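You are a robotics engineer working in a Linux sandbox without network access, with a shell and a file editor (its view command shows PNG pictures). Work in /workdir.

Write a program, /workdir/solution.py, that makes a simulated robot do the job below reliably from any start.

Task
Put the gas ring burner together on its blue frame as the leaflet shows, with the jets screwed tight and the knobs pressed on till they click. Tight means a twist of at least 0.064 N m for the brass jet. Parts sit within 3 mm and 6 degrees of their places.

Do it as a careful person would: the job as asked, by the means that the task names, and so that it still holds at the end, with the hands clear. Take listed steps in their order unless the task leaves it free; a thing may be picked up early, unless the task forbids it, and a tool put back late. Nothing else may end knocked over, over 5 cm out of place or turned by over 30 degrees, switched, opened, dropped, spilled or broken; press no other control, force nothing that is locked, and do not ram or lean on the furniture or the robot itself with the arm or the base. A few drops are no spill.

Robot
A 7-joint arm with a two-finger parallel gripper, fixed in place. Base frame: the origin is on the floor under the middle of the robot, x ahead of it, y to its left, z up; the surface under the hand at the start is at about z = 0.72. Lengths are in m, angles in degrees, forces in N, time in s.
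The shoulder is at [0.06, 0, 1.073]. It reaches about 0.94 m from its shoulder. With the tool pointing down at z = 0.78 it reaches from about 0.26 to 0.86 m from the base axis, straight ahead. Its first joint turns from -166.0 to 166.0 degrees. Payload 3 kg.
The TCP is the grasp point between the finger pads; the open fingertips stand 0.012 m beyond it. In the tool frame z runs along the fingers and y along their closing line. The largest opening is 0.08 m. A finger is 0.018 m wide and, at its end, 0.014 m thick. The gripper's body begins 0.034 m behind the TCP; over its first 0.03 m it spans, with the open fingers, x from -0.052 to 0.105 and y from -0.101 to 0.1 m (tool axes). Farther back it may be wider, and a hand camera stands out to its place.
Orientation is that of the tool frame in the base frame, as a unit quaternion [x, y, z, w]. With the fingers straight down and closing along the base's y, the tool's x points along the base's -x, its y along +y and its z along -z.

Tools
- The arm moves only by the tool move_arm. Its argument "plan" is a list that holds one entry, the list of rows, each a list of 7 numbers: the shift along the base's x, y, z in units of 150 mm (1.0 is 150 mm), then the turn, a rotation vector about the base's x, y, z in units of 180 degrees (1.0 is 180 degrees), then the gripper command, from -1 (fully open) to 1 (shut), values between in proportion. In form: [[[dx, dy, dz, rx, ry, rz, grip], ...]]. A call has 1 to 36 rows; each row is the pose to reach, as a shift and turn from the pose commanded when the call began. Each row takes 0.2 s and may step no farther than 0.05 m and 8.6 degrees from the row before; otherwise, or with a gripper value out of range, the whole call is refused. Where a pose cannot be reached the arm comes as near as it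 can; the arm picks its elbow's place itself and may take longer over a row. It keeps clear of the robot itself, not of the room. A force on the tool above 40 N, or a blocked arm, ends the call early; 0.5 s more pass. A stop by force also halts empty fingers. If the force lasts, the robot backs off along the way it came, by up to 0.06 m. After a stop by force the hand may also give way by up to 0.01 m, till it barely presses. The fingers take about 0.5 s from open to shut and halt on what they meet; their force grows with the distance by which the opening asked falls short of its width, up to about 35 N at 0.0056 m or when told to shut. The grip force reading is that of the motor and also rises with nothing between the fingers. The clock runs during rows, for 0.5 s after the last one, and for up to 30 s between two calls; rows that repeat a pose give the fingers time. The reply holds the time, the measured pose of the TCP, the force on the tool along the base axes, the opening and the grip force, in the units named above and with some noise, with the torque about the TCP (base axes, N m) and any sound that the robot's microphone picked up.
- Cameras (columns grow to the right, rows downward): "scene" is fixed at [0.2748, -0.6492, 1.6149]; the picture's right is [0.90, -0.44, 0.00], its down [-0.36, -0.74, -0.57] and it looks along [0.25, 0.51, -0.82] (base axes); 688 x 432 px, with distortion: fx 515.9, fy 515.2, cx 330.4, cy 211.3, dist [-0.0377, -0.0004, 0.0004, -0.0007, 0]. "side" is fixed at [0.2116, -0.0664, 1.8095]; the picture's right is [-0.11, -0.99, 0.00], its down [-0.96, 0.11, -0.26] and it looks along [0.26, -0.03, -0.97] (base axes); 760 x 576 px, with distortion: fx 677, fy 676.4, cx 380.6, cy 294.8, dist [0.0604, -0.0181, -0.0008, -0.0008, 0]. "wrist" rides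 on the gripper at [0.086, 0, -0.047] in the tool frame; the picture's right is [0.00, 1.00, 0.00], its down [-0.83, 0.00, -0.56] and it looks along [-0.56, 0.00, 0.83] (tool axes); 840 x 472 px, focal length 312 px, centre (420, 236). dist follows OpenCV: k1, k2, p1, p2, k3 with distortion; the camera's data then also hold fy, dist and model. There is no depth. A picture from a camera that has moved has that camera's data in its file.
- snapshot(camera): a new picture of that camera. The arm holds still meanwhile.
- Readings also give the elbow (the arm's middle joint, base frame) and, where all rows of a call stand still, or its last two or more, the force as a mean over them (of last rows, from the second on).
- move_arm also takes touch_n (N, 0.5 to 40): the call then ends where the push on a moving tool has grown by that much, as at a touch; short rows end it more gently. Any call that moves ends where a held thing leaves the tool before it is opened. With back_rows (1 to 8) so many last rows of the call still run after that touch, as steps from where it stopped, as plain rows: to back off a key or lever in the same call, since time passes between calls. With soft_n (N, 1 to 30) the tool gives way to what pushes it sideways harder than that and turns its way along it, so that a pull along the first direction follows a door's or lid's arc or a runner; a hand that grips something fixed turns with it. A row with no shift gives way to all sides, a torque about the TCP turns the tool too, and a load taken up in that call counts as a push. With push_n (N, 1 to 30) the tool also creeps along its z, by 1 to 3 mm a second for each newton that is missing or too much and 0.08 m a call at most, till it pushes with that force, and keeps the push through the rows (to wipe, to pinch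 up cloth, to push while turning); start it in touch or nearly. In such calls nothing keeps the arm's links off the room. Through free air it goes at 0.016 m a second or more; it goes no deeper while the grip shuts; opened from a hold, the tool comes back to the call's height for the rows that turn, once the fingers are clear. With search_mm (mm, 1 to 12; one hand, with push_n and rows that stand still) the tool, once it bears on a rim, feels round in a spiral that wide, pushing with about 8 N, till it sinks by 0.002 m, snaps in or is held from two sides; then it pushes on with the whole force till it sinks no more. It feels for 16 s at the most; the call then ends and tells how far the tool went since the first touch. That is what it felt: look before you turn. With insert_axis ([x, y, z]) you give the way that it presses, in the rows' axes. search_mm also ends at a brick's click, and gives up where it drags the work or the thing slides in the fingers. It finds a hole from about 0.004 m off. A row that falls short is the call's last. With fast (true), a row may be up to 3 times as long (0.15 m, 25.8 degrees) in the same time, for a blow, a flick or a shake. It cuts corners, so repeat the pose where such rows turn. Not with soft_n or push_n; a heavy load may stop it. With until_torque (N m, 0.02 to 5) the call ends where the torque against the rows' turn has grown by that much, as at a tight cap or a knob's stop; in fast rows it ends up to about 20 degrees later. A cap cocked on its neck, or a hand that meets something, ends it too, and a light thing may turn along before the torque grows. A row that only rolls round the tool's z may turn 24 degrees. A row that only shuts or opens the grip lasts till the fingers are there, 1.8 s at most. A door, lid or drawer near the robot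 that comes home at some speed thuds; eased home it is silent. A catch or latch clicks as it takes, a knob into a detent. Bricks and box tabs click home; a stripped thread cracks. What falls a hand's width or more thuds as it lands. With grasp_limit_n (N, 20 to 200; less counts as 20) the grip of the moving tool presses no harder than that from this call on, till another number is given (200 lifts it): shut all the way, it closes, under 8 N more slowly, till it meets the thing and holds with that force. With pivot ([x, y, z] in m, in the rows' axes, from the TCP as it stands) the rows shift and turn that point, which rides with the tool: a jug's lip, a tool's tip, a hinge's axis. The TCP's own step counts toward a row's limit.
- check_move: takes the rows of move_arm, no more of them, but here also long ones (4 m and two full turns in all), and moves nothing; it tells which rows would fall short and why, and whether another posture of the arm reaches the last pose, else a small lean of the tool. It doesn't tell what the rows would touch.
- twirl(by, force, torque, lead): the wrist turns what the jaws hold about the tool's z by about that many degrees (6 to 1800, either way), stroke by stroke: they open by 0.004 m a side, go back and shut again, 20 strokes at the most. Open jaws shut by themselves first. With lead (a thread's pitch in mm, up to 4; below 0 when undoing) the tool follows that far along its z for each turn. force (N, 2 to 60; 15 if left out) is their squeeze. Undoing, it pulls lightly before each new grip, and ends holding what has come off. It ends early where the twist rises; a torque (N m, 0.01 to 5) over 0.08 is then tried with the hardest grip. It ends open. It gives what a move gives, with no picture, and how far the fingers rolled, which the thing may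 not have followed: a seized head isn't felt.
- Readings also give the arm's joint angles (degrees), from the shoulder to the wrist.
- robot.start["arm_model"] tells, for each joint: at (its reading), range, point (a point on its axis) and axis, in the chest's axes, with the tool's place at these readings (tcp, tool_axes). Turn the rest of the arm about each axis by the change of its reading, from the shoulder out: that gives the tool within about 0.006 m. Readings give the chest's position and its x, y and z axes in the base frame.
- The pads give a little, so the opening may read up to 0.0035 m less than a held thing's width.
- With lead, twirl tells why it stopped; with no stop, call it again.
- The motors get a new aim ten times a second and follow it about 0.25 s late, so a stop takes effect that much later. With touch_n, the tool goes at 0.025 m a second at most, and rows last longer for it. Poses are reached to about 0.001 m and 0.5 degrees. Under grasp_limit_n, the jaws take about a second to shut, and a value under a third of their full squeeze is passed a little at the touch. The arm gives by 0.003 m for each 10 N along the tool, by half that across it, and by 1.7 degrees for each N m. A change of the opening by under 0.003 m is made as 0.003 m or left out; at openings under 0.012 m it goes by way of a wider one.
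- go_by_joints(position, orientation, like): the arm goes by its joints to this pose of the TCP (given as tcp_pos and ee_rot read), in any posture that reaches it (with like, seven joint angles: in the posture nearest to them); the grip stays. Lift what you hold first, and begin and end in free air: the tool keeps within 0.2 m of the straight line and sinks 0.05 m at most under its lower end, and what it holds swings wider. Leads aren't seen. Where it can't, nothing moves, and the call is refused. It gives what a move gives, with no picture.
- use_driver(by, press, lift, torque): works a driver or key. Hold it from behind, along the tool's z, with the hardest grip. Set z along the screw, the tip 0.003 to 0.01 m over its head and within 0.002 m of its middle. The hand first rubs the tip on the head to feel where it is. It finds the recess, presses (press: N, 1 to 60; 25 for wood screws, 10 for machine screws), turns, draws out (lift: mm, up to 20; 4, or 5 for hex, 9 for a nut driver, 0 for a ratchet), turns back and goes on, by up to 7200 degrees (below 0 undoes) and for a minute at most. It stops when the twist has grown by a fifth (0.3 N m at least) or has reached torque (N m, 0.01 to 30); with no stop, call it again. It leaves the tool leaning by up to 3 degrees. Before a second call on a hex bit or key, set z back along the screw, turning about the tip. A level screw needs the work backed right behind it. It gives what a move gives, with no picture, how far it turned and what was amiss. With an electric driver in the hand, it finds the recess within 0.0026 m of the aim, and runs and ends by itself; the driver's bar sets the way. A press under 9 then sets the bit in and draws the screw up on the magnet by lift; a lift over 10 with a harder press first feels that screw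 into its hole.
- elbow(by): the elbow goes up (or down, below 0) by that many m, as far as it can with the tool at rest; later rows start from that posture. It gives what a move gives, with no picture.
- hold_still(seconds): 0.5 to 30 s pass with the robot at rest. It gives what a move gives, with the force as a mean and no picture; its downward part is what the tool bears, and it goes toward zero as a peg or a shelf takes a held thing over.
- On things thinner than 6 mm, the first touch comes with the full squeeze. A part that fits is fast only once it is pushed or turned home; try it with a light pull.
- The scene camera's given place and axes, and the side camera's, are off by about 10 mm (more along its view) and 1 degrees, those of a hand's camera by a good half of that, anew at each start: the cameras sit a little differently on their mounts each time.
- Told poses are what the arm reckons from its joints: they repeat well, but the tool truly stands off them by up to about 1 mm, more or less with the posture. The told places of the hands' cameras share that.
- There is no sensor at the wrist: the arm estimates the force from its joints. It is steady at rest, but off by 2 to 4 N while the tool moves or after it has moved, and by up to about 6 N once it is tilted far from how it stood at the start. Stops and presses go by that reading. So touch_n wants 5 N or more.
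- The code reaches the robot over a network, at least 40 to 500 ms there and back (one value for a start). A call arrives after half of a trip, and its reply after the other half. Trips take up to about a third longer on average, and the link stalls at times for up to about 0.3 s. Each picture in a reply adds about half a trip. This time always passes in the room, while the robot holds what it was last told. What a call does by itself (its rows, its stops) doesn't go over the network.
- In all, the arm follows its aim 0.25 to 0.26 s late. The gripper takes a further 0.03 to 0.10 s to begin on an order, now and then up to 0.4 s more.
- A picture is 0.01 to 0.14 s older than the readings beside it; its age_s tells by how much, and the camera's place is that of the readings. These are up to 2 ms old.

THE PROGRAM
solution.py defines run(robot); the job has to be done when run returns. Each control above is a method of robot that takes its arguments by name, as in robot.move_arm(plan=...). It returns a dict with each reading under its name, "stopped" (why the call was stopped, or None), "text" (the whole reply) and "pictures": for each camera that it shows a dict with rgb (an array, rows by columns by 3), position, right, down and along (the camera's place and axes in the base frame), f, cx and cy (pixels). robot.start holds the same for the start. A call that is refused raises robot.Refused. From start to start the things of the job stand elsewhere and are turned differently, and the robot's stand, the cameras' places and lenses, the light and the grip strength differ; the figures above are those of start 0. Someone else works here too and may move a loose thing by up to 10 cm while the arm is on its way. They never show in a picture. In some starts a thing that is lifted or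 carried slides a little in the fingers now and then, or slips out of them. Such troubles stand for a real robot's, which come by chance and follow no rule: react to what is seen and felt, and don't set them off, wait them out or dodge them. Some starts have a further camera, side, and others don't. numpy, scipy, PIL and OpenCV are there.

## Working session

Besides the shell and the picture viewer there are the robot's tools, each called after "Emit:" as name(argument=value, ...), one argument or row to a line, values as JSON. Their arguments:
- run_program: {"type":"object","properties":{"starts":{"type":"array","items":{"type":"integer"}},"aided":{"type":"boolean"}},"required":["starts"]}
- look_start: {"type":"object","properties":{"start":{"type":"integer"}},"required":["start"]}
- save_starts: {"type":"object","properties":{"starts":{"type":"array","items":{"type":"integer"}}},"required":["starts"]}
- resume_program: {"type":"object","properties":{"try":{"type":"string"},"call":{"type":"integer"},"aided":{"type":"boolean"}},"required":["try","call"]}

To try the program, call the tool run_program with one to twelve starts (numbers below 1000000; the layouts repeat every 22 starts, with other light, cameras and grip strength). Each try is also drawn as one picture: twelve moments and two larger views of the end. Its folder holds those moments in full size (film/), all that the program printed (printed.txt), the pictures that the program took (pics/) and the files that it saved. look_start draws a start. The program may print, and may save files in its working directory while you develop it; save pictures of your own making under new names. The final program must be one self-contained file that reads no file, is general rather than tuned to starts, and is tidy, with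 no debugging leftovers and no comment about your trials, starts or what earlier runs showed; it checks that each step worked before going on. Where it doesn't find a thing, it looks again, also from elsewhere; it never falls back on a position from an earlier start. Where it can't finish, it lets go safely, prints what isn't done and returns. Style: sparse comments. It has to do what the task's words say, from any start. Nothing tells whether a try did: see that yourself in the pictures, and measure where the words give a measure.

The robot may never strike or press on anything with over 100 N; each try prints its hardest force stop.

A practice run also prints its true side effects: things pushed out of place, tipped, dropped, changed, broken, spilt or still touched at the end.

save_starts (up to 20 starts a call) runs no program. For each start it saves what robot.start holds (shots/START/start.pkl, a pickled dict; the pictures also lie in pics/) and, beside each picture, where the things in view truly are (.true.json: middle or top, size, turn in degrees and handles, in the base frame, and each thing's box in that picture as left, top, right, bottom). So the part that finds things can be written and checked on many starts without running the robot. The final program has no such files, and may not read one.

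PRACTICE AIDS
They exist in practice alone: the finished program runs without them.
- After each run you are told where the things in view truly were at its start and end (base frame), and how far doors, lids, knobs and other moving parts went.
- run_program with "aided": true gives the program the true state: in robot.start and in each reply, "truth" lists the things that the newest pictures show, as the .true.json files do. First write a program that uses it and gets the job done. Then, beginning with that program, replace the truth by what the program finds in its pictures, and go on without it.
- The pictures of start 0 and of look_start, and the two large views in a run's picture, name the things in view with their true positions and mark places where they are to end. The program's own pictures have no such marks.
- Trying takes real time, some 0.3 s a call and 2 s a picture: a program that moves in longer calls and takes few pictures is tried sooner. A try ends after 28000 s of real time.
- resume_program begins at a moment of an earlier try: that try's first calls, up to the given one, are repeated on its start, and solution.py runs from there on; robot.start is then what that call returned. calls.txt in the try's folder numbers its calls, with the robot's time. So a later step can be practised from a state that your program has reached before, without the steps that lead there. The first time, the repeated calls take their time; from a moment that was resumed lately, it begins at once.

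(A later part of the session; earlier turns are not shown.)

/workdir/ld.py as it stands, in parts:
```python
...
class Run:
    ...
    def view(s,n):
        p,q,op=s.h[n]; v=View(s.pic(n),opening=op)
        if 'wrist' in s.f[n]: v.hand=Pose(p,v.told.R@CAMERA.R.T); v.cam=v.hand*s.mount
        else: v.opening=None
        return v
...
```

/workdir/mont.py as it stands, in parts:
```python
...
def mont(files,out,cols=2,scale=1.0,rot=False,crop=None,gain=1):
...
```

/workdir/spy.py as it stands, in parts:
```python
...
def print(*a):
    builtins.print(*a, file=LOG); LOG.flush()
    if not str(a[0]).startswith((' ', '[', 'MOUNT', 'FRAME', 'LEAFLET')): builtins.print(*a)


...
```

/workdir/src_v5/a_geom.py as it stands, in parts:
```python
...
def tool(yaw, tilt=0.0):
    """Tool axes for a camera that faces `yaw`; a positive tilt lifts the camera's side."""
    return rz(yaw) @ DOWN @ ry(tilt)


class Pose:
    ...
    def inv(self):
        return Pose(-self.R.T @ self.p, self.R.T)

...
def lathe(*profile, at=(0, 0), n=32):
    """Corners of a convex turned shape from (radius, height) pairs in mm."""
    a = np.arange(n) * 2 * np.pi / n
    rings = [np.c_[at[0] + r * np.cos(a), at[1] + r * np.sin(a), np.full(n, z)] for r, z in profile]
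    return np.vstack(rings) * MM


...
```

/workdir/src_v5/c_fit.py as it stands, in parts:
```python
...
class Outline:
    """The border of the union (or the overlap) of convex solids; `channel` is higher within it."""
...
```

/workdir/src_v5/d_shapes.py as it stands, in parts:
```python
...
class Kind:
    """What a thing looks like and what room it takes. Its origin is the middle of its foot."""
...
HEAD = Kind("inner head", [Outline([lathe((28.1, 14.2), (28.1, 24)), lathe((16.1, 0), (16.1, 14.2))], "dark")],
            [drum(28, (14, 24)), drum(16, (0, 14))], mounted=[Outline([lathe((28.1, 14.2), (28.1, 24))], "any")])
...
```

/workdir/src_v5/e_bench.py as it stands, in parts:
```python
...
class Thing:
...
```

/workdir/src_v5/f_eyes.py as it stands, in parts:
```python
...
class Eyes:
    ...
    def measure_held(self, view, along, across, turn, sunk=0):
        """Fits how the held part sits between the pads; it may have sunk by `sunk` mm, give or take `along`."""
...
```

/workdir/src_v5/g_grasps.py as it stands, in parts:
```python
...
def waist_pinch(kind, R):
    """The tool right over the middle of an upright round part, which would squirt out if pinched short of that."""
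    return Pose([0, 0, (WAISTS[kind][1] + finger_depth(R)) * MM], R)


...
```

```bash
cd /workdir; cat src/j_job.py spy.py sm.sh
```

```text
# ---------------------------------------------------------------- the job

TIGHT = 0.10
HIDDEN_BY = {SLEEVE: RING, RING: LARGE_CROWN, HEAD: SMALL_CROWN}
# A part that is held by its rim would tip if it were rubbed into place, so it is tried at spots round about.
TRIES = [Pose([x * MM, y * MM, 0], rz(a)) for x, y, a in
         ((0, 0, 0), (0, 0, 0), (0, 0, 1.2), (0, 0, -1.2), (1.2, 0, 0), (-1.2, 0, 0), (0, 1.2, 0), (0, -1.2, 0))]


class Job(Handler):
    def open_seats(self):
        filled = [t.seat for t in self.bench.mounted()]
        return [seat for seat in SEATS if seat not in filled]

    def views_round(self, spot, distance):
        return [self.view_of(spot, distance, turn, tilt, 0.08) for turn, tilt in ((-65, 0), (0, 22), (65, 0))]

    def hunt(self, kind, views):
        """Takes a close look wherever the pictures hint at a missing part; True if it is found."""
        bench = self.bench
        for hint, _ in Hunt(self.eyes, views, kind).spots(2):
            if DEBUG: print('  hint', kind.name, np.round(hint, 3), '%.1f' % _)
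            hunt = Hunt(self.eyes, self.views_round(hint, 0.17 + kind.radius), kind)
            for spot, _ in hunt.spots(2, hint):
                thing = hunt.identify(spot)
                if thing:
                    bench.things.append(thing)
                    self.claim_seat(thing)
                    self.eyes.track_leaflet(hunt.views)
                    self.take_stock(hunt.views)
                    return True
        return False

    def claim_seat(self, thing):
        """A part may be found on its seat."""
        frame = self.bench.frame.pose
        for seat in self.open_seats():
            off = (frame * seat.pose).inv() * thing.pose
            if seat.kind is thing.kind and norm(off.p[:2]) < 2.5 * MM and abs(off.p[2]) < 0.6 * seat.entry and off.lean < 8:
                turn = min(seat.turns, key=lambda a: abs(wrap(a - off.yaw)))
                thing.pose, thing.seat = frame * seat.pose * Pose(R=rz(turn)), seat

    def find_parts(self, views=()):
        """Searches the pictures, then looks again from more and more places, till no part is missing."""
        bench, near, self.lost_at = self.bench, self.lost_at, None

        def looks():
            if views:
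                Search(self.eyes, views).run()
                yield views
            if near is not None:
                around = self.views_round(near, 0.28)
                self.take_stock(around)
                yield around
            for shift, turn in (((0, 0), 0), ((-70, 60), 50), ((40, -50), -50)):
                yield self.survey(shift, turn) + [self.view_of(bench.origin([-0.15, 0, 0]), 0.34, turn, 15)]

        for more in looks():
            for kind in BY_SIZE:
                while bench.lacks(kind) and self.hunt(kind, more):
                    pass
            if not bench.missing():
                return

    def mounting_plan(self, thing, seat):
        bench = self.bench
        if thing.pose.lean > 10 and thing.kind is not SUPPORT:
            return None
        poses = [bench.frame.pose * seat.pose * Pose(R=rz(a)) for a in seat.turns]

        def goals(grasp):
            return sorted([(bench.twist(p * grasp.hand), p) for p in poses], key=lambda g: g[0])

        return bench.plan(thing, [g for g in mounting_grasps(thing.kind) if from_above(thing.pose.R @ g.hand.R)], goals)

    def fetch(self, seats):
        """Takes up a part for one of the seats; gives that seat and the part's pose on it, in the frame's axes."""
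        bench, kind = self.bench, seats[0].kind
        for _ in range(10):
            things = sorted(bench.loose(kind), key=lambda t: (t.pose.lean > 10, norm(t.middle - bench.chain.shoulder)))
            if not things:
                raise Trouble(f"no {kind.name} is to be seen")
            on_top = [t for t in bench.loose() if t.foot[2] > bench.top + 0.012 and t.kind is not kind]
            pairs = [(seat, thing) for seat in seats for thing in things if not on_top and self.mounting_plan(thing, seat)]
            if pairs:
                choices = Counter(itertools.chain(*pairs))
                seat, thing = min(pairs, key=lambda pair: choices[pair[0]] + choices[pair[1]])
                if kind is RING:
                    self.find_bosses(thing)
                return seat, bench.frame.pose.inv() * self.pick(thing, lambda part: self.mounting_plan(part, seat))
            self.set_down(self.pick(self.next_to_move(on_top or things), self.moving_plan))
        raise Trouble(f"the {kind.name} cannot be brought to hand")

    def find_bosses(self, ring):
        views = [self.view_of(ring.middle, 0.2, turn, -15, 0.08) for turn in (-50, 0, 50)]
        fit = self.eyes.settle(ring, views)
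        if DEBUG: print('  ring', '%.2f' % fit.share, self.arm.robot.versus(RING, fit.pose, views[0]))
        if not fit.sound:
            raise self.lose(ring)
        ring.pose = fit.pose

    def above(self, goal):
        """How far the held part is over its goal."""
        return (self.arm.pose * self.bench.in_hand).p[2] - goal.p[2]

    def feel_in(self, force, width):
        self.arm.rows([(np.zeros(3), np.zeros(3))] * 3, push_n=force, search_mm=width, insert_axis=[0, 0, -1])
        if DEBUG: self.arm.robot.show('search')

    def insert(self, seat, place, offset):
        """Lowers the held part onto its seat; True if it went in."""
        arm, bench, eyes = self.arm, self.bench, self.eyes
        self.travel((bench.frame.pose * place * bench.in_hand.inv()).raised(seat.entry + 0.012))
        view = eyes.look()
        self.check_grip(view)
        eyes.track_frame([view])
        goal = bench.frame.pose * place
        hand = goal * offset * bench.in_hand.inv()
        if bench.room(hand.raised(1.5 * MM), self.width + 3 * MM) < 0.5 * MM or bench.posture(hand) is None:
            raise Trouble(f"the {seat.kind.name} sits badly in the fingers")
        home = {JET: 6 * MM, KNOB: 7 * MM}.get(seat.kind, 1.6 * MM)
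        if arm.line(hand.raised(seat.entry + 0.004)):
            arm.line(hand.raised(-0.003), step=0.004, touch_n=7, settle=1)
        if DEBUG: print('  down %.1f' % (self.above(goal) / MM), bool(arm.stopped), arm.force)
        if self.above(goal) > home and self.holding() and seat.kind not in (RING, LARGE_CROWN):
            self.feel_in(10, 3)
            if DEBUG: print('  felt %.1f' % (self.above(goal) / MM), np.round((arm.pose.p - hand.p) / MM, 1))
        if not self.holding():
            raise Trouble(f"the {seat.kind.name} has slipped out")
        if self.above(goal) < home:
            return True
        arm.line(Pose(np.r_[arm.pose.p[:2], hand.p[2] + seat.entry + 0.012], hand.R), step=0.01)
        return False

    def stroke(self, jet):
        """Where the hand starts its strokes on a jet, and how far each may turn with room to spare."""
        bench, centre = self.bench, jet.pose([0, 0, 0.0155])
        rooms = {yaw: bench.room(Pose(centre, tool(yaw)), 0.025, [jet]) for yaw in range(0, 360, 5)}
        ways = []
        for yaw, angle in itertools.product(rooms, (120, 60)):
            hand = Pose(centre, tool(yaw))
            q = bench.posture(hand)
            spare = -1 if q is None or abs(q[2]) > 5 else bench.chain.range[6, 1] - q[6] - angle
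            room, wider = (min(rooms[a % 360] for a in range(yaw - angle - more, yaw + more + 1, 5)) for more in (5, 20))
            if spare > 4 and room > 1 * MM:
                merit = min(room / MM, 6) + 3 * (wider > MM) + angle / 40 - abs(spare - 70) / 100
                ways.append((merit, hand, angle))
        if not ways:
            raise Trouble("there is no room to turn the jet")
        return max(ways, key=lambda way: way[0])[1:]

    def screw(self, jet):
        """Turns a jet that stands on its stud till it is tight."""
        arm, eyes = self.arm, self.eyes
        hand, angle = self.stroke(jet)
        if DEBUG: print('  stroke', angle, 'from %.0f' % (heading(hand.R[:, 1]) - 90))
        self.travel(hand.raised(0.025), 0.024)
        free, tight, rolled = self.descend(hand), False, 0
        while free and not tight and rolled < 1900:
            arm.take(arm.robot.twirl(by=angle, force=20, torque=TIGHT, lead=1.0))
            if DEBUG: print('   tw', arm.reply.get('fingers rolled'), arm.reply.get('strokes'), '%.0f' % wrap(heading(arm.pose.R[:, 1]) - heading(hand.R[:, 1])), np.round((arm.pose.p - hand.p) / MM, 1), arm.stopped or '')
            arm.grip = 1 - max(arm.opening, 0.0226) / 0.04
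            tight, rolled = "torque asked" in (arm.stopped or ""), rolled + angle
            free = arm.line(hand)
        arm.shift(0.04 * UP, step=0.015)
        view = eyes.look()
        eyes.track_frame([view])
        if rolled >= 1900 and not tight:
            raise self.lose(jet)
        if not tight or not eyes.on_seat(jet, [view]):
            raise Trouble("the jet is not screwed home")

    def press(self, knob):
        """Presses a knob home with the shut fingers."""
        arm, clicks = self.arm, self.arm.clicks
        hands = [Pose(knob.pose([0, 0, KNOB.height + 0.012]), tool(self.bearing(knob.middle) + turn)) for turn in (0, 45, -45, 90)]
        hand = max(hands, key=lambda h: self.bench.access(h, 0.006, [knob]))
        self.travel(hand.raised(0.02), 0.006)
        arm.line(hand.raised(-0.02), step=0.003, touch_n=38)
        arm.line(hand.raised(0.05))
        if arm.clicks == clicks:
            raise Trouble("the knob has not clicked")

    def mount(self, seats):
        arm, bench = self.arm, self.bench
        seat, place = self.fetch(seats)
        thing, kind, clicks = bench.held, seat.kind, arm.clicks
        if not any(self.insert(seat, place, offset) for offset in TRIES[:None if kind in (RING, LARGE_CROWN) else 2]):
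            raise Trouble(f"the {kind.name} does not go in")
        if kind is KNOB and arm.clicks == clicks:
            self.feel_in(30, 2)
        self.release(0.04 if kind is JET else 0.06)
        thing.pose, thing.seat = bench.frame.pose * place, seat
        self.finish(thing, arm.clicks > clicks)

    def confirm(self, thing, views, proud=0):
        """Gives a part up as lost if neither these pictures nor closer ones show it on its seat."""
        if not self.eyes.on_seat(thing, views, proud):
            views = self.views_round(thing.middle, 0.16 + thing.kind.radius)
            self.eyes.track_frame(views)
            if not any(self.eyes.on_seat(thing, pair, proud) for pair in itertools.combinations(views, 2)):
                raise self.lose(thing)

    def finish(self, thing, clicked=False):
        """Makes sure that a part just put on is on its seat, and fastens it if it is of that kind."""
        eyes, proud = self.eyes, {JET: 4.5, KNOB: 2}.get(thing.kind, 0)
        view = eyes.look()
        eyes.track_frame([view])
        self.confirm(thing, [view], proud)
        if thing.kind is JET:
            self.screw(thing)
        if thing.kind is KNOB and not clicked:
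            self.press(thing)
        thing.done = True

    def views_of_work(self):
        middle = self.bench.frame.pose([-0.03, 0, 0.05])
        return [self.view_of(middle, 0.25, turn, 10, 0.08) for turn in (40, -40)]

    def look_over(self):
        """Checks the frame's place, and that the parts in sight that merely rest on it are still there."""
        bench, eyes, views = self.bench, self.eyes, self.views_of_work()
        if not eyes.track_frame(views) and not any(t.kind is RING for t in bench.mounted()):
            bench.move_frame(self.find_frame(views)[0].pose)
            views = self.views_of_work()
            eyes.track_frame(views)
        kinds = {t.kind for t in bench.mounted()}
        for thing in bench.mounted():
            if thing.kind not in (JET, KNOB) and HIDDEN_BY.get(thing.kind) not in kinds:
                self.confirm(thing, views)

    def clear_up(self):
        """Gets back to an empty hand and a known bench."""
        arm, bench = self.arm, self.bench
        if self.holding():
            self.put_aside()
        elif bench.held:
            dropped, bench.held = bench.held, None
            self.lose(dropped, near=np.r_[arm.pose.p[:2], bench.top + 0.02])
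        if bench.missing():
            self.find_parts()
        if self.setbacks > 1:
            self.look_over()
        for thing in bench.mounted():
            if not thing.done:
                self.finish(thing)

    def assemble(self):
        for _ in range(len(SEATS) + 25):
            try:
                if self.setbacks:
                    self.clear_up()
                seats = self.open_seats()
                if not seats:
                    return self.look_over()
                if DEBUG: print('[%.0f s, call %d] %s' % (self.arm.reply['clock'], self.arm.robot.n, seats[0].kind.name)); self.arm.robot.keep(self)
                self.mount([seat for seat in seats if seat.kind is seats[0].kind])
                self.setbacks = 0
            except (Trouble, self.arm.robot.Refused) as trouble:
                self.setbacks += 1
                if self.setbacks > 7:
                    raise
                print("Trying again:", trouble)
        raise Trouble("too much has gone wrong")

    def let_go(self):
        """Leaves what is held on the worktop, or else as low as it will go, and lifts the hand clear."""
        arm = self.arm
        with contextlib.suppress(Trouble, arm.robot.Refused):
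            if self.holding():
                self.put_aside()
        if self.holding():
            arm.line(Pose(np.r_[arm.pose.p[:2], self.bench.top], arm.pose.R), touch_n=7)
            self.release()
        arm.shift(0.08 * UP)


def run(robot):
    if DEBUG: robot = Spy(robot)
    job = Job(robot)
    try:
        views = job.get_bearings()
        if DEBUG: robot.note(job)
        job.find_parts(views)
        job.assemble()
        print("The burner is assembled.")
    except (Trouble, robot.Refused) as trouble:
        job.let_go()
        done = [thing.seat for thing in job.bench.mounted() if thing.done]
        print(f"Not finished, as {trouble}. Still to do:", ", ".join(seat.kind.name for seat in SEATS if seat not in done))
    finally:
        if DEBUG: robot.save()


import json
np.set_printoptions(precision=4, suppress=True, linewidth=220)
NAMES = {'air sleeve': SLEEVE, 'outer burner ring': RING, 'inner burner head': HEAD, 'large brass crown': LARGE_CROWN, 'small brass crown': SMALL_CROWN, 'pan support': SUPPORT, 'brass jet': JET, 'red valve knob': KNOB}
import builtins
LOG = open('log.txt', 'w')
def print(*a):
    builtins.print(*a, file=LOG); LOG.flush()
    if not str(a[0]).startswith((' ', '[', 'MOUNT', 'FRAME', 'LEAFLET')): builtins.print(*a)


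class Spy:
    def __init__(self, robot):
        self.r, self.start, self.Refused = robot, robot.start, robot.Refused
        self.n, self.log, self.last, self.truth, self.truths = 0, {}, robot.start, list(robot.start.get('truth') or []), {}
        self.log[0] = [self.last['tcp_pos'], self.last['ee_rot'], self.last['opening']]
        self.texts = open('texts.txt', 'w'); self.pic = 0; self.job = self.was = None; self.states = {}

    def __getattr__(self, name):
        def call(**kw):
            d = getattr(self.r, name)(**kw); self.n += 1
            if 'tcp_pos' in d: self.last = d
            if d.get('truth'): self.moved(d['truth']); self.truth = d['truth']
            self.texts.write('#%d %s %s\n   %s\n' % (self.n, name, {k: (len(v[0]) if k == 'plan' else v) for k, v in kw.items()}, ' | '.join(l for l in d['text'].split('\n') if not l.startswith(('chest', 'elbow', 'joints allow')))[:900])); self.texts.flush()
            if self.odd(d, ('stopped', 'fingers rolled', 'strokes', 'mean force')) and name not in ('snapshot', 'elbow'): print('  ~%d' % self.n, self.odd(d, ('stopped', 'mean force')))
            if name == 'snapshot':
                self.log[self.n] = [self.last['tcp_pos'], self.last['ee_rot'], self.last['opening']]; self.truths[self.n] = d.get('truth'); self.pic = self.n
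            return d
        return call

    def moved(self, new):
        held = self.job.bench.held if self.job else None
        for b in new:
            old = [a for a in self.truth if a['name'] == b['name']]
            if old and min(norm(np.subtract(a['centre'], b['centre'])) for a in old) > .004 and NAMES.get(b['name']) is not (held.kind if held else None) and NAMES.get(b['name']) is not self.was:
                print('MOVED #%d' % self.n, b['name'], [a['centre'] for a in old if min(norm(np.subtract(a['centre'], c['centre'])) for c in new) > .004], '->', b['centre'], b['tilt'])
        self.was = held.kind if held else None

    def odd(self, d, more=()):
        return [l for l in d['text'].split('\n') if l and not l.startswith(('clock', 'tcp_pos', 'ee_rot', 'ft_force', 'moment', 'opening', 'grip_force', 'joint angles', 'elbow', 'chest', 'joints allow', 'stops so far') + more)]

    def show(self, tag):
        d = self.last
        print('  %s #%d' % (tag, self.n), 'F', d['ft_force'], 'op', d['opening'], self.odd(d))

    def note(self, job):
        self.job = job
        print('MOUNT', [*job.eyes.mount.p.tolist(), *rotvec(job.eyes.mount.R).tolist()])
        print('FRAME', [*job.bench.frame.pose.p.tolist(), job.bench.frame.pose.yaw])
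        L = job.bench.things[1].pose
        print('LEAFLET', [*L.p.tolist(), L.yaw])

    def versus(self, kind, pose, view):
        c = pose([-.018, 0, .04]) if kind is SUPPORT else pose([0, 0, kind.height / 2])
        ts = [t for t in self.truth if NAMES.get(t['name']) is kind]
        if not ts: return 'pic %d' % self.pic
        t = min(ts, key=lambda t: norm(t['centre'] - c)); d = (t['centre'] - c) / MM
        R = rz(heading(view.hand.R[:, 1]) - 90)
        y = {RING: wrap(t['yaw'] + 90 - pose.yaw, 180), SUPPORT: wrap(t['yaw'] - pose.yaw)}.get(kind)
        return 'pic %d TRUE %s tilt %d/%.0f' % (self.pic, np.round(d @ R, 1), t['tilt'], pose.lean) + ('' if y is None else ' yaw %.0f' % y)

    def keep(self, job):
        b = job.bench; L = lambda p: [p.p.tolist(), p.R.tolist()]
        self.states[self.n] = dict(mount=L(job.eyes.mount), origin=L(b.origin), things=[[t.kind.name, L(t.pose), t.seat and SEATS.index(t.seat), t.done] for t in b.things])
        json.dump(self.states, open('states.json', 'w'))

    def save(self):
        json.dump(self.log, open('hands.json', 'w')); json.dump(self.truths, open('truths.json', 'w'))
# compact story of a run
for d in "$@"; do d=$(ls -d /workdir/runs/$d* | head -1); echo "== $d"; grep -E "^(INJ|Try|  hunted|  gone|MOVED|Not|The b)|shut.*tilt -?[1-9][0-9]" $d/log.txt | sed -E 's/ +/ /g; s/Trying again:/!/; s/ grip .*//; s/INJECTED drop of/DROP/; s/ hunted//; s/ n [0-9]+//' | grep -v '! dropped' | cut -c1-140; done
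```

```bash
cd /workdir; cat ld.py; for d in runs/021_* runs/022_*; do echo "== $d"; awk '/inner head$/{f=1} /small crown$/{f=0} f' $d/log.txt | grep -E "held|down|felt|placed|Try|shut" | cut -c1-230; done
```

```text
from dev import *
import glob as _g
exec(source(sorted(_g.glob('/workdir/src/*.py'))))
class Run:
    def __init__(s,d):
        s.d=d=sorted(_g.glob(f'/workdir/runs/{d}*'),key=len)[0]; s.h={int(k):v for k,v in json.load(open(d+'/hands.json')).items()}
        fs=sorted([f for f in _g.glob(d+'/pics/*.png') if int(os.path.basename(f).split('_')[0])>0],key=lambda f:int(os.path.basename(f).split('_')[0]))
        s.f=dict(zip(sorted(s.h)[1:],fs[len(fs)-len(s.h)+1:])); s.f[0]=d+'/pics/000_wrist.png'
        s.mount=CAMERA
        for l in open(d+('/log.txt' if os.path.exists(d+'/log.txt') else '/printed.txt')):
            if l.startswith('MOUNT'): x=eval(l[5:]); s.mount=Pose(x[:3],rot(x[3:]))
    def pic(s,n,f=None):
        f=f or s.f[n]; p=json.load(open(f[:-3]+'json')); p['rgb']=cv2.imread(f)[...,::-1].copy(); return p
    def view(s,n):
        p,q,op=s.h[n]; v=View(s.pic(n),opening=op)
        if 'wrist' in s.f[n]: v.hand=Pose(p,v.told.R@CAMERA.R.T); v.cam=v.hand*s.mount
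        else: v.opening=None
        return v
    def fixed(s): return [View(s.pic(0,f)) for f in sorted(_g.glob(s.d+'/pics/000_s*.png'))]
if __name__=='__main__':
    import argparse
    p=argparse.ArgumentParser();p.add_argument('run');p.add_argument('n',type=int,nargs='+');p.add_argument('-c',type=int,default=3);p.add_argument('-s',type=float,default=1.25);p.add_argument('--crop',type=int,nargs=4,default=[170,130,670,472]);p.add_argument('-f',action='store_true');p.add_argument('-g',type=float,default=1)
    a=p.parse_args();r=Run(a.run);ims=[]
    for n in a.n:
        im=cv2.imread(r.f[n]); c=a.crop
        if not a.f: im=im[c[1]:c[3],c[0]:c[2]]
        im=np.ascontiguousarray(im); cv2.putText(im,str(n),(4,16),0,.55,(0,255,255),1); ims.append(im)
    mont(ims,'/workdir/v/m.png',a.c,.75 if a.f and a.s==1.25 else a.s,gain=a.g)
== runs/021_start14
  shut 55.4 of 56.0 tilt 0 roll 0 grip 34.9 off [-0.1  0.2  0.3]
  held [-0.4  0.1  0.6] 0.69/0.42 [ 0.2 -0.9 -0.2] 0.55/0.54 [-0.1 -0.5 -0.1] 0.68/0.52 [-0.8  0.5  0.4] 0.73/0.39 [-0.2  4.3 -1.8] 0.21/0.59 pic 333 TRUE [-1.1 -0.1 -0.6] tilt 0/0
  down -0.1 False [-1.5  0.2  3.7]
  placed inner head [0.2 0.1 0.8] 0.99 147 pic 338 TRUE [-0.3 -0.1 -0.5] tilt 0/0
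== runs/021_start18
  shut 55.0 of 56.0 tilt 0 roll 0 grip 37.2 off [ 0.6 -0.5  0.4]
  held [ 0.1  0.  -0. ] 0.29/0.37 [ 0.2 -0.5 -1.4] 0.44/0.43 [ 1.2 -2.  -4.6] 0.42/0.55 [-0.8  1.9  3.3] 0.55/0.43 [-0.4  5.3 -4.3] 0.51/0.37 pic 292 TRUE [ 0.8  0.4 -0.4] tilt 0/0
  down -0.0 True [-1.3 -0.9  1.5]
  placed inner head [0.4 0.2 0.2] 0.98 178 pic 297 TRUE [ 0.7  0.6 -0.1] tilt 0/0
== runs/021_start19
  shut 55.2 of 56.0 tilt 0 roll 0 grip 35.5 off [-0.6 -0.5  0.4]
  held [0.6 0.2 1. ] 0.60/0.51 [-0.   0.9  0.7] 0.67/0.40 [ 2.2 -2.4 -3.7] 0.57/0.48 [-0.7  1.9  3. ] 0.63/0.50 [-0.7  2.   2.9] 0.63/0.48 pic 317 TRUE [-0.9  0.1  0.1] tilt 0/0
  down -0.0 False [-2.   1.   5.6]
  placed inner head [-1.1 -0.5  0.5] 0.97 158 pic 322 TRUE [-1.   0.1 -0.2] tilt 0/0
== runs/021_start23
  shut 55.4 of 56.0 tilt 0 roll 0 grip 38.7 off [ 0.3 -0.2 -0.3]
  held [0.  0.1 0.9] 0.63/0.48 [ 0.5 -1.  -1.2] 0.46/0.44 [ 2.9 -3.1  1. ] 0.50/0.54 [-0.9  1.4  3.1] 0.51/0.44 [-0.1  4.9 -5.2] 0.54/0.50 pic 311 TRUE [-0.1  0.5  0.5] tilt 0/0
  down -0.1 True [-0.8 -0.8  1.3]
  placed inner head [-0.2 -0.   0.5] 0.99 141 pic 316 TRUE [-0.2  0.4  0.1] tilt 0/0
== runs/021_start24
  shut 55.1 of 56.0 tilt 0 roll 0 grip 43.6 off [ 0.4  0.2 -0.5]
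  held [0.  0.2 1.1] 0.63/0.63 [ 0.6 -1.4 -3. ] 0.66/0.45 [ 1.  -1.8 -2.8] 0.65/0.44 [-0.9  1.1  0.6] 0.77/0.39 [-0.6  4.2 -2.4] 0.40/0.38 pic 255 TRUE [ 1.3 -0.5  0.3] tilt 1/0
  down -0.9 True [ 2.6  0.6 -0.2]
  placed inner head [-0.5 -0.3 -0.1] 0.98 173 pic 260 TRUE [-0.2 -0.  -0. ] tilt 0/0
== runs/021_start7
  shut 55.2 of 56.0 tilt 0 roll 0 grip 30.2 off [-0.   0.2  0.7]
  held [-0.3  0.   0.5] 0.66/0.39 [ 0.6 -1.   0.3] 0.73/0.39 [ 0.9 -1.2  0.6] 0.70/0.35 [ 0.7 -1.1  0.5] 0.71/0.34 [-0.4  6.  -2.1] 0.24/0.56 pic 318 TRUE [-0.7  1.  -0.4] tilt 0/0
  down -0.2 False [-0.5 -4.   2. ]
  placed inner head [-0.3 -0.2  0.6] 0.98 164 pic 323 TRUE [-0.4  0.9 -0.1] tilt 0/0
== runs/021_start9
  shut 55.6 of 56.0 tilt 0 roll 0 grip 32.0 off [-0.1  0.2 -0.1]
  held [0.  0.2 1. ] 0.56/0.49 [-0.6  0.8  0.6] 0.68/0.42 [ 1.2 -2.1 -3. ] 0.54/0.44 [-0.8  1.1  0.3] 0.71/0.46 [-1.4  4.8 -2.8] 0.56/0.49 pic 349 TRUE [ 0.2  0.5 -0.8] tilt 1/0
  down -0.6 True [ 0.3 -0.1  1.9]
  placed inner head [-0.1 -0.   0.6] 0.99 185 pic 354 TRUE [-0.2  0.8 -0.1] tilt 0/0
== runs/022_start18
  shut 55.0 of 56.0 tilt 0 roll 0 grip 36.5 off [0.6 0.1 0.9]
  held [-0.5  0.   0.4] 0.23/0.56 [ 0.3 -1.8 -1.8] 0.38/0.51 [ 0.5 -2.  -1.9] 0.41/0.46 [-0.6  0.8  4.6] 0.43/0.57 [-1.2  4.8 -2.9] 0.47/0.45 pic 297 TRUE [ 1.3 -0.  -0.1] tilt 0/0
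  down 2.9 True [0.2 0.3 1. ]
  search #300 F [-0.3, -1.2, 0.4] op 0.0546 ['mean force: [0.25, 0.07, 7.38]', 'the tool went since the first touch: [0.0002, 0.0024, 0.0003]', 'stopped in row 3: it sank and bears again, or is held from two sides; the commanded p
  felt 3.3 [1.2 2.5 3.3]
  held [ 1.3  0.1 -0.2] 0.29/0.52 [-0.1 -3.4  0.5] 0.29/0.61 [ 2.2 -1.6 -5.1] 0.48/0.47 [-1.5  4.8  4.3] 0.52/0.53 [-1.7  4.9  4.1] 0.52/0.50 pic 303 TRUE [ 1.1  0.8 -3.1] tilt 1/0
  down 3.1 True [-0.8 -0.6  1.7]
  felt 3.0 [-0.9 -0.7  3. ]
Trying again: the inner head does not go in
Trying again: the arm was stopped: stopped in row 10: the held thing left the tool; the commanded pose is now the measured one
  placed outer ring [ 0.6  0.3 -0.3] 0.74 549 pic 324 TRUE [ 1.   0.4 -0.1] tilt 0/0 yaw 1
  shut 31.6 of 32.0 tilt 55 roll 0 grip 36.6 off [1.3 1.2 3.1]
  held [-0.2 -0.3 -1.2] 0.99/0.36 [-0.4 -0.9 -0.1] 0.98/0.25 [-0.4 -0.7 -0.6] 0.97/0.23 [-0.1  7.4  1.7] 0.19/0.60 [-0.   8.6 -1. ] 0.20/0.64 pic 333 TRUE [0.6 0.2 0.7] tilt 90/90
Trying again: the inner head is not where it was
  placed outer ring [ 0.7  0.2 -0.4] 0.74 566 pic 357 TRUE [ 0.9  0.3 -0.1] tilt 0/0 yaw 1
  shut 55.4 of 56.0 tilt 0 roll 0 grip 36.7 off [0.2 0.3 0.3]
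  held [0.2 0.  0. ] 0.26/0.39 [ 0.7 -1.3 -3. ] 0.44/0.54 [ 1.3 -1.8 -2.7] 0.45/0.51 [-1.1  1.8  0. ] 0.66/0.49 [-1.1  5.1 -3. ] 0.47/0.34 pic 367 TRUE [ 0.2  0.8 -0. ] tilt 0/0
  down -1.9 False [-1.7 -1.9  3.2]
  placed inner head [-1.1 -0.5  0. ] 0.97 187 pic 372 TRUE [-1.3 -0.2 -0.1] tilt 0/0
== runs/022_start33
  shut 55.5 of 56.0 tilt 0 roll 0 grip 40.4 off [ 0.3  0.  -0. ]
  held [ 0.1 -0.  -0.2] 0.57/0.44 [ 0.1 -0.1 -0.2] 0.56/0.43 [ 0.9 -0.8  0.5] 0.57/0.44 [-0.5  0.8  0.7] 0.67/0.33 [-0.1  4.9 -4.9] 0.52/0.36 pic 269 TRUE [ 0.  -0.1  1. ] tilt 0/0
  down 0.1 True [ 0.5 -1.7  0. ]
  placed inner head [-0.6  0.8  0.2] 0.99 164 pic 274 TRUE [-0.3  0.2 -0.2] tilt 0/0
== runs/022_start34
  shut 55.5 of 56.0 tilt 0 roll 0 grip 32.0 off [ 0.1 -0.2  0.4]
  held [-0.1  0.1  0.8] 0.71/0.51 [-0.4  0.5  0.7] 0.74/0.39 [ 1.3 -2.4 -3.4] 0.57/0.42 [-0.8  1.4  3.2] 0.69/0.49 [-0.4  4.8 -4.3] 0.52/0.43 pic 307 TRUE [ 0.  -0.4 -0.1] tilt 0/0
  down -0.1 False [-1.3  0.1  3.1]
  placed inner head [ 0.5 -0.1  0.5] 0.98 167 pic 312 TRUE [ 0.1 -0.7 -0.2] tilt 0/0
== runs/022_start35
  shut 55.1 of 56.0 tilt 0 roll 0 grip 29.8 off [ 0.6 -0.1  0.2]
  held [-0.1  0.   0.4] 0.59/0.37 [ 0.5 -0.7  0.1] 0.60/0.45 [ 1.2 -1.2  0.8] 0.60/0.39 [-1.4  1.6  2.1] 0.62/0.51 [-0.1 12.9  0.1] 0.18/0.65 pic 270 TRUE [-1.3  0.3  0.1] tilt 1/0
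  down -0.2 False [0. 0. 4.]
  placed inner head [ 1.2 -0.4  0.5] 0.97 139 pic 275 TRUE [-0.4 -1.6 -0.5] tilt 0/0
== runs/022_start37
  shut 55.5 of 56.0 tilt 0 roll 0 grip 27.9 off [-0.6  0.3  0.1]
  held [ 0.1 -0.1 -0.4] 0.59/0.49 [ 0.3 -0.3 -0.2] 0.59/0.46 [ 1.  -0.9  0.4] 0.58/0.43 [-1.3  1.9  2.1] 0.54/0.48 [ 0.   4.9 -1.3] 0.19/0.57 pic 316 TRUE [-0.6 -0.2 -0.1] tilt 0/0
  down 0.3 True [ 0.3 -0.3 -0.1]
  placed inner head [ 0.4 -0.   0.3] 0.99 164 pic 321 TRUE [-0.1 -0.2 -0.2] tilt 0/0
== runs/022_start38
  shut 55.0 of 56.0 tilt 0 roll 0 grip 40.8 off [-0.  -0.6  0.1]
  held [ 0.2  0.  -0. ] 0.35/0.43 [ 0.5 -0.6 -1.1] 0.51/0.42 [ 2.9 -2.7  1.2] 0.59/0.52 [-1.   1.8  3.3] 0.57/0.42 [-0.1  5.5 -5.3] 0.55/0.49 pic 314 TRUE [-0.  -0.3 -0.3] tilt 0/0
  down 0.0 True [ 0.2 -1.5  0.8]
  placed inner head [1.3 0.4 0.1] 1.00 140 pic 319 TRUE [ 1.9  0.2 -0.3] tilt 0/0
== runs/022_start39
  shut 55.6 of 56.0 tilt 0 roll 0 grip 36.2 off [ 0.4 -0.6  0.2]
Trying again: the arm was stopped: stopped in row 9: the held thing left the tool; the commanded pose is now the measured one
  shut 55.3 of 56.0 tilt -25 roll 0 grip 36.3 off [ 0.3 -0.  -0.4]
  held [-0.3 -0.1 -0.4] 0.57/0.47 [-0.4 -0.7 -0.4] 0.64/0.33 [-0.4 -0.6 -0.5] 0.63/0.30 [-0.4 -0.6 -0.5] 0.63/0.32 [-0.4 -0.6 -0.5] 0.63/0.30 pic 319 TRUE [-0.4  0.5  0.3] tilt 96/95
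Trying again: the inner head is not where it was
  placed outer ring [-0.2  0.4  0.2] 0.78 599 pic 342 TRUE [ 0.4  0.9 -0.1] tilt 0/0 yaw 0
  shut 55.6 of 56.0 tilt 0 roll 0 grip 36.4 off [0.1 0.1 0.2]
  held [-0.2 -0.1 -0.4] 0.52/0.45 [ 0.1 -0.5 -0.1] 0.56/0.44 [ 1.  -1.3  0.9] 0.59/0.48 [-1.   1.3  2.7] 0.56/0.47 [-0.3  5.2 -0.9] 0.21/0.59 pic 351 TRUE [-0.2  0.2  0.6] tilt 1/0
  down -0.2 True [ 0.5 -0.2  1.6]
  placed inner head [-0.3  0.   0.3] 0.99 168 pic 356 TRUE [-0.5  1.  -0.1] tilt 0/0
== runs/022_start40
  shut 54.9 of 56.0 tilt 0 roll 0 grip 42.6 off [-0.3 -0.1 -0.6]
  held [ 0.1 -0.1 -0.4] 0.71/0.52 [ 0.5 -0.4  0. ] 0.73/0.44 [ 1.1 -0.9  0.6] 0.75/0.41 [-1.3  1.8  2. ] 0.61/0.49 [-0.1  5.8 -3.1] 0.20/0.54 pic 295 TRUE [ 0.  -0.1 -0.7] tilt 0/0
  down 0.1 True [ 1.2 -1.2  3.3]
  placed inner head [-0.  -0.9  0.5] 0.98 157 pic 300 TRUE [-0.3 -1.2 -0.2] tilt 0/0
== runs/022_start42
  shut 55.4 of 56.0 tilt 0 roll 0 grip 43.7 off [0.5 0.3 0.5]
  held [-0.6  0.1  0.8] 0.70/0.44 [ 0.6 -2.1 -3.1] 0.64/0.46 [ 0.9 -2.3 -3.3] 0.64/0.43 [-0.9  0.4  0.9] 0.73/0.33 [-0.7  4.1 -6.7] 0.39/0.53 pic 305 TRUE [ 0.3 -0.1 -0.3] tilt 0/0
  down -0.3 True [-1.4  0.7  1.8]
  placed inner head [-0.4 -0.4  0.1] 0.99 149 pic 310 TRUE [-1.2 -0.4 -0.2] tilt 0/0
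== runs/022_start43
  shut 55.7 of 56.0 tilt 0 roll 0 grip 40.0 off [ 0.4 -0.5  1. ]
  held [-0.2 -0.   0.1] 0.41/0.42 [ 0.3 -0.8 -1. ] 0.54/0.45 [ 2.2 -2.5  0.9] 0.58/0.56 [-1.4  1.7  3.2] 0.59/0.43 [-0.3  4.9 -4.4] 0.55/0.45 pic 283 TRUE [ 0.3  0.4 -0.6] tilt 0/0
  down -0.0 True [ 0.2 -0.9  3. ]
  placed inner head [-0.1  1.   0.2] 1.00 149 pic 288 TRUE [ 1.2  0.6 -0.9] tilt 0/0
```

```bash
cd /workdir; cat > hd.py <<'EOF'
from ld import *
CASES=[('022_start18',297),('022_start18',303),('022_start18',367),('022_start38',314),('022_start40',295),('022_start43',283)]
ims=[]
for run,n in CASES:
    r=Run(run); im=cv2.imread(r.f[n]); ims.append(np.ascontiguousarray(im[120:400,270:570]))
mont(ims,'/workdir/v/m.png',3,1.7,gain=1.6)
EOF
OMP_NUM_THREADS=1 python hd.py
```

```text
(no output)
```

View /workdir/v/m.png

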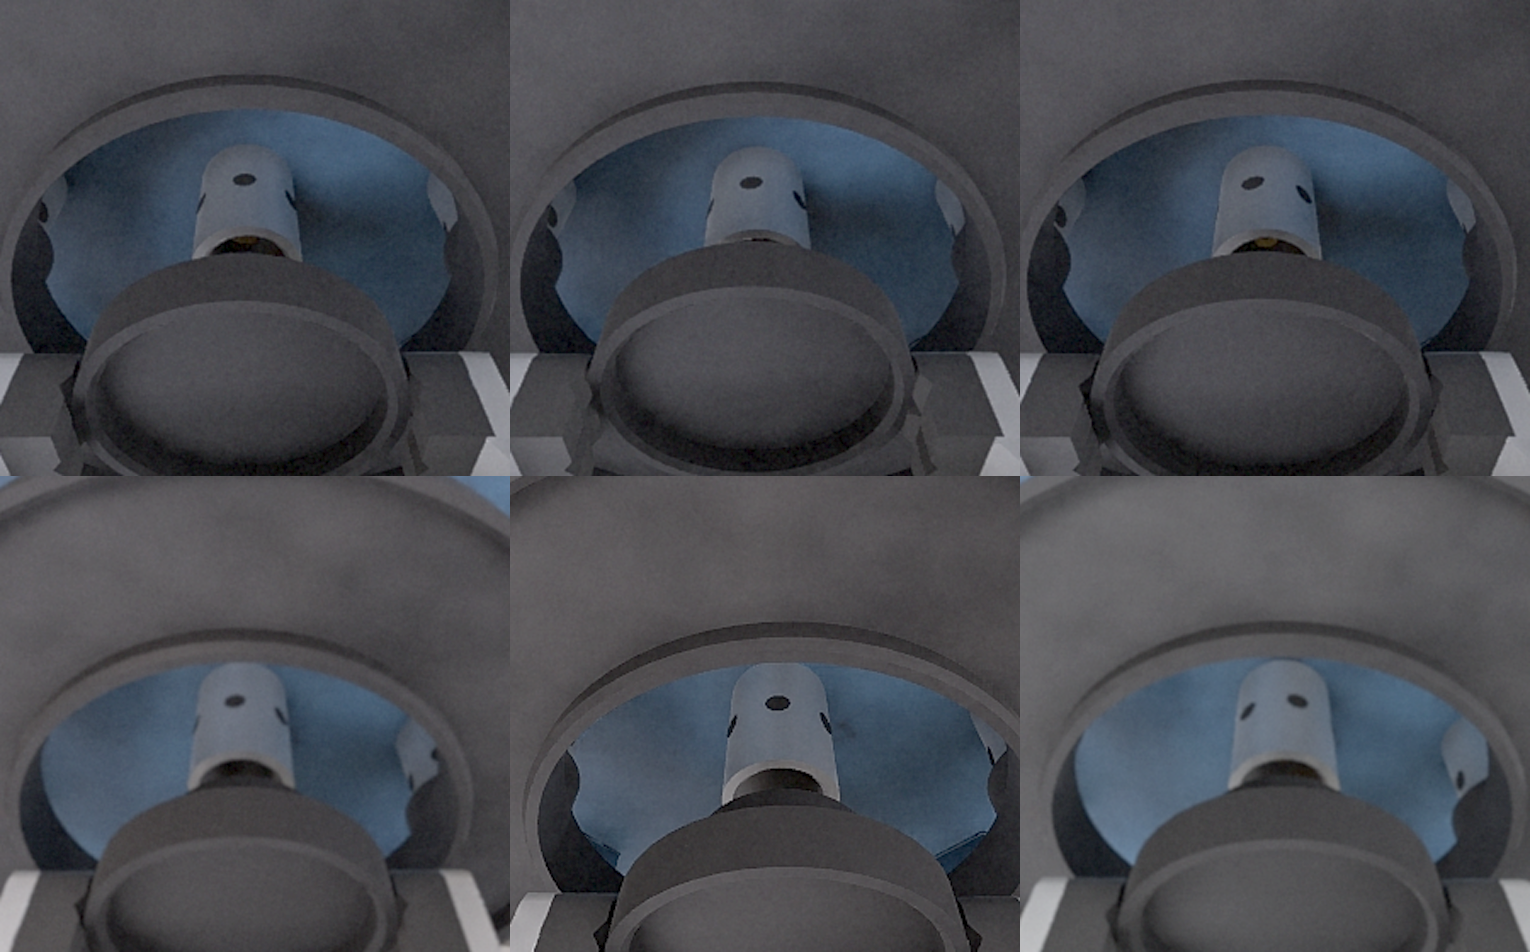

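```bash
cd /workdir; cat > hd2.py <<'EOF'
from ld import *
import re,sys,types
cases=[]
for d in sorted(_g.glob('/workdir/runs/02[12]_*')):
    f=False
    for l in open(d+'/log.txt'):
        if l.rstrip().endswith('inner head') and l.startswith('['): f=True
        elif l.startswith('['): f=False
        m=re.search(r'^  held .* pic (\d+) TRUE \[(.*?)\] tilt (\d+)/(\d+)',l)
        if f and m and int(m[3])<5: cases.append((os.path.basename(d),int(m[1]),np.array(m[2].split(),float)))
body=lathe((28.1,14.2),(28.1,24))
OUT={'now':HEAD.outlines,
 'any':[Outline([body,lathe((16.1,0),(16.1,14.2))],'any')],
 'rim':[Outline([body],'any',hidden_by=[lathe((16.1,0),(16.1,1))]),Outline([lathe((25.1,24))],'dark')],
 'rim2':[Outline([body,lathe((16.1,0),(16.1,14.2))],'any'),Outline([lathe((25.1,24))],'dark')],
 'rim3':[Outline([body,lathe((16.1,0),(16.1,14.2))],'any'),Outline([lathe((25.1,24))],'dark'),Outline([lathe((28.1,24))],'any')],
}
for run,n,true in cases:
    r=Run(run); v=r.view(n); print(run,n,'TRUE',true)
    for name,o in OUT.items():
        k=Kind('h',o,[],HEAD.hulls)
        b=types.SimpleNamespace(held=Thing(k,Pose()),in_hand=waist_pinch(HEAD,tool(0)).inv())
        e=Eyes(None,b); e.mount=r.mount
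        fits=[e.measure_held(v,*d) for d in ((0.1, 0.4, 0.3), (4, 0.4, 1), (4, 3, 6), (3, 0.6, 4, 5), (3, 0.6, 4, 10))]
        i=int(np.argmax([f.quality-p for f,p in zip(fits,(0,.12,.25,.2,.25))]))
        print('   %-5s'%name,i,*['%s %.2f/%.2f'%(np.round(f.x[[0,2,4]]*[1e3,1e3,1],1),f.share,f.error) for f in fits[:4]])
EOF
OMP_NUM_THREADS=1 python hd2.py | cut -c1-150 | head -90
```

```text
Traceback (most recent call last):
  File "/workdir/hd2.py", line 4, in <module>
    for d in sorted(_g.glob('/workdir/runs/02[12]_*')):
                    ^^
NameError: name '_g' is not defined
```

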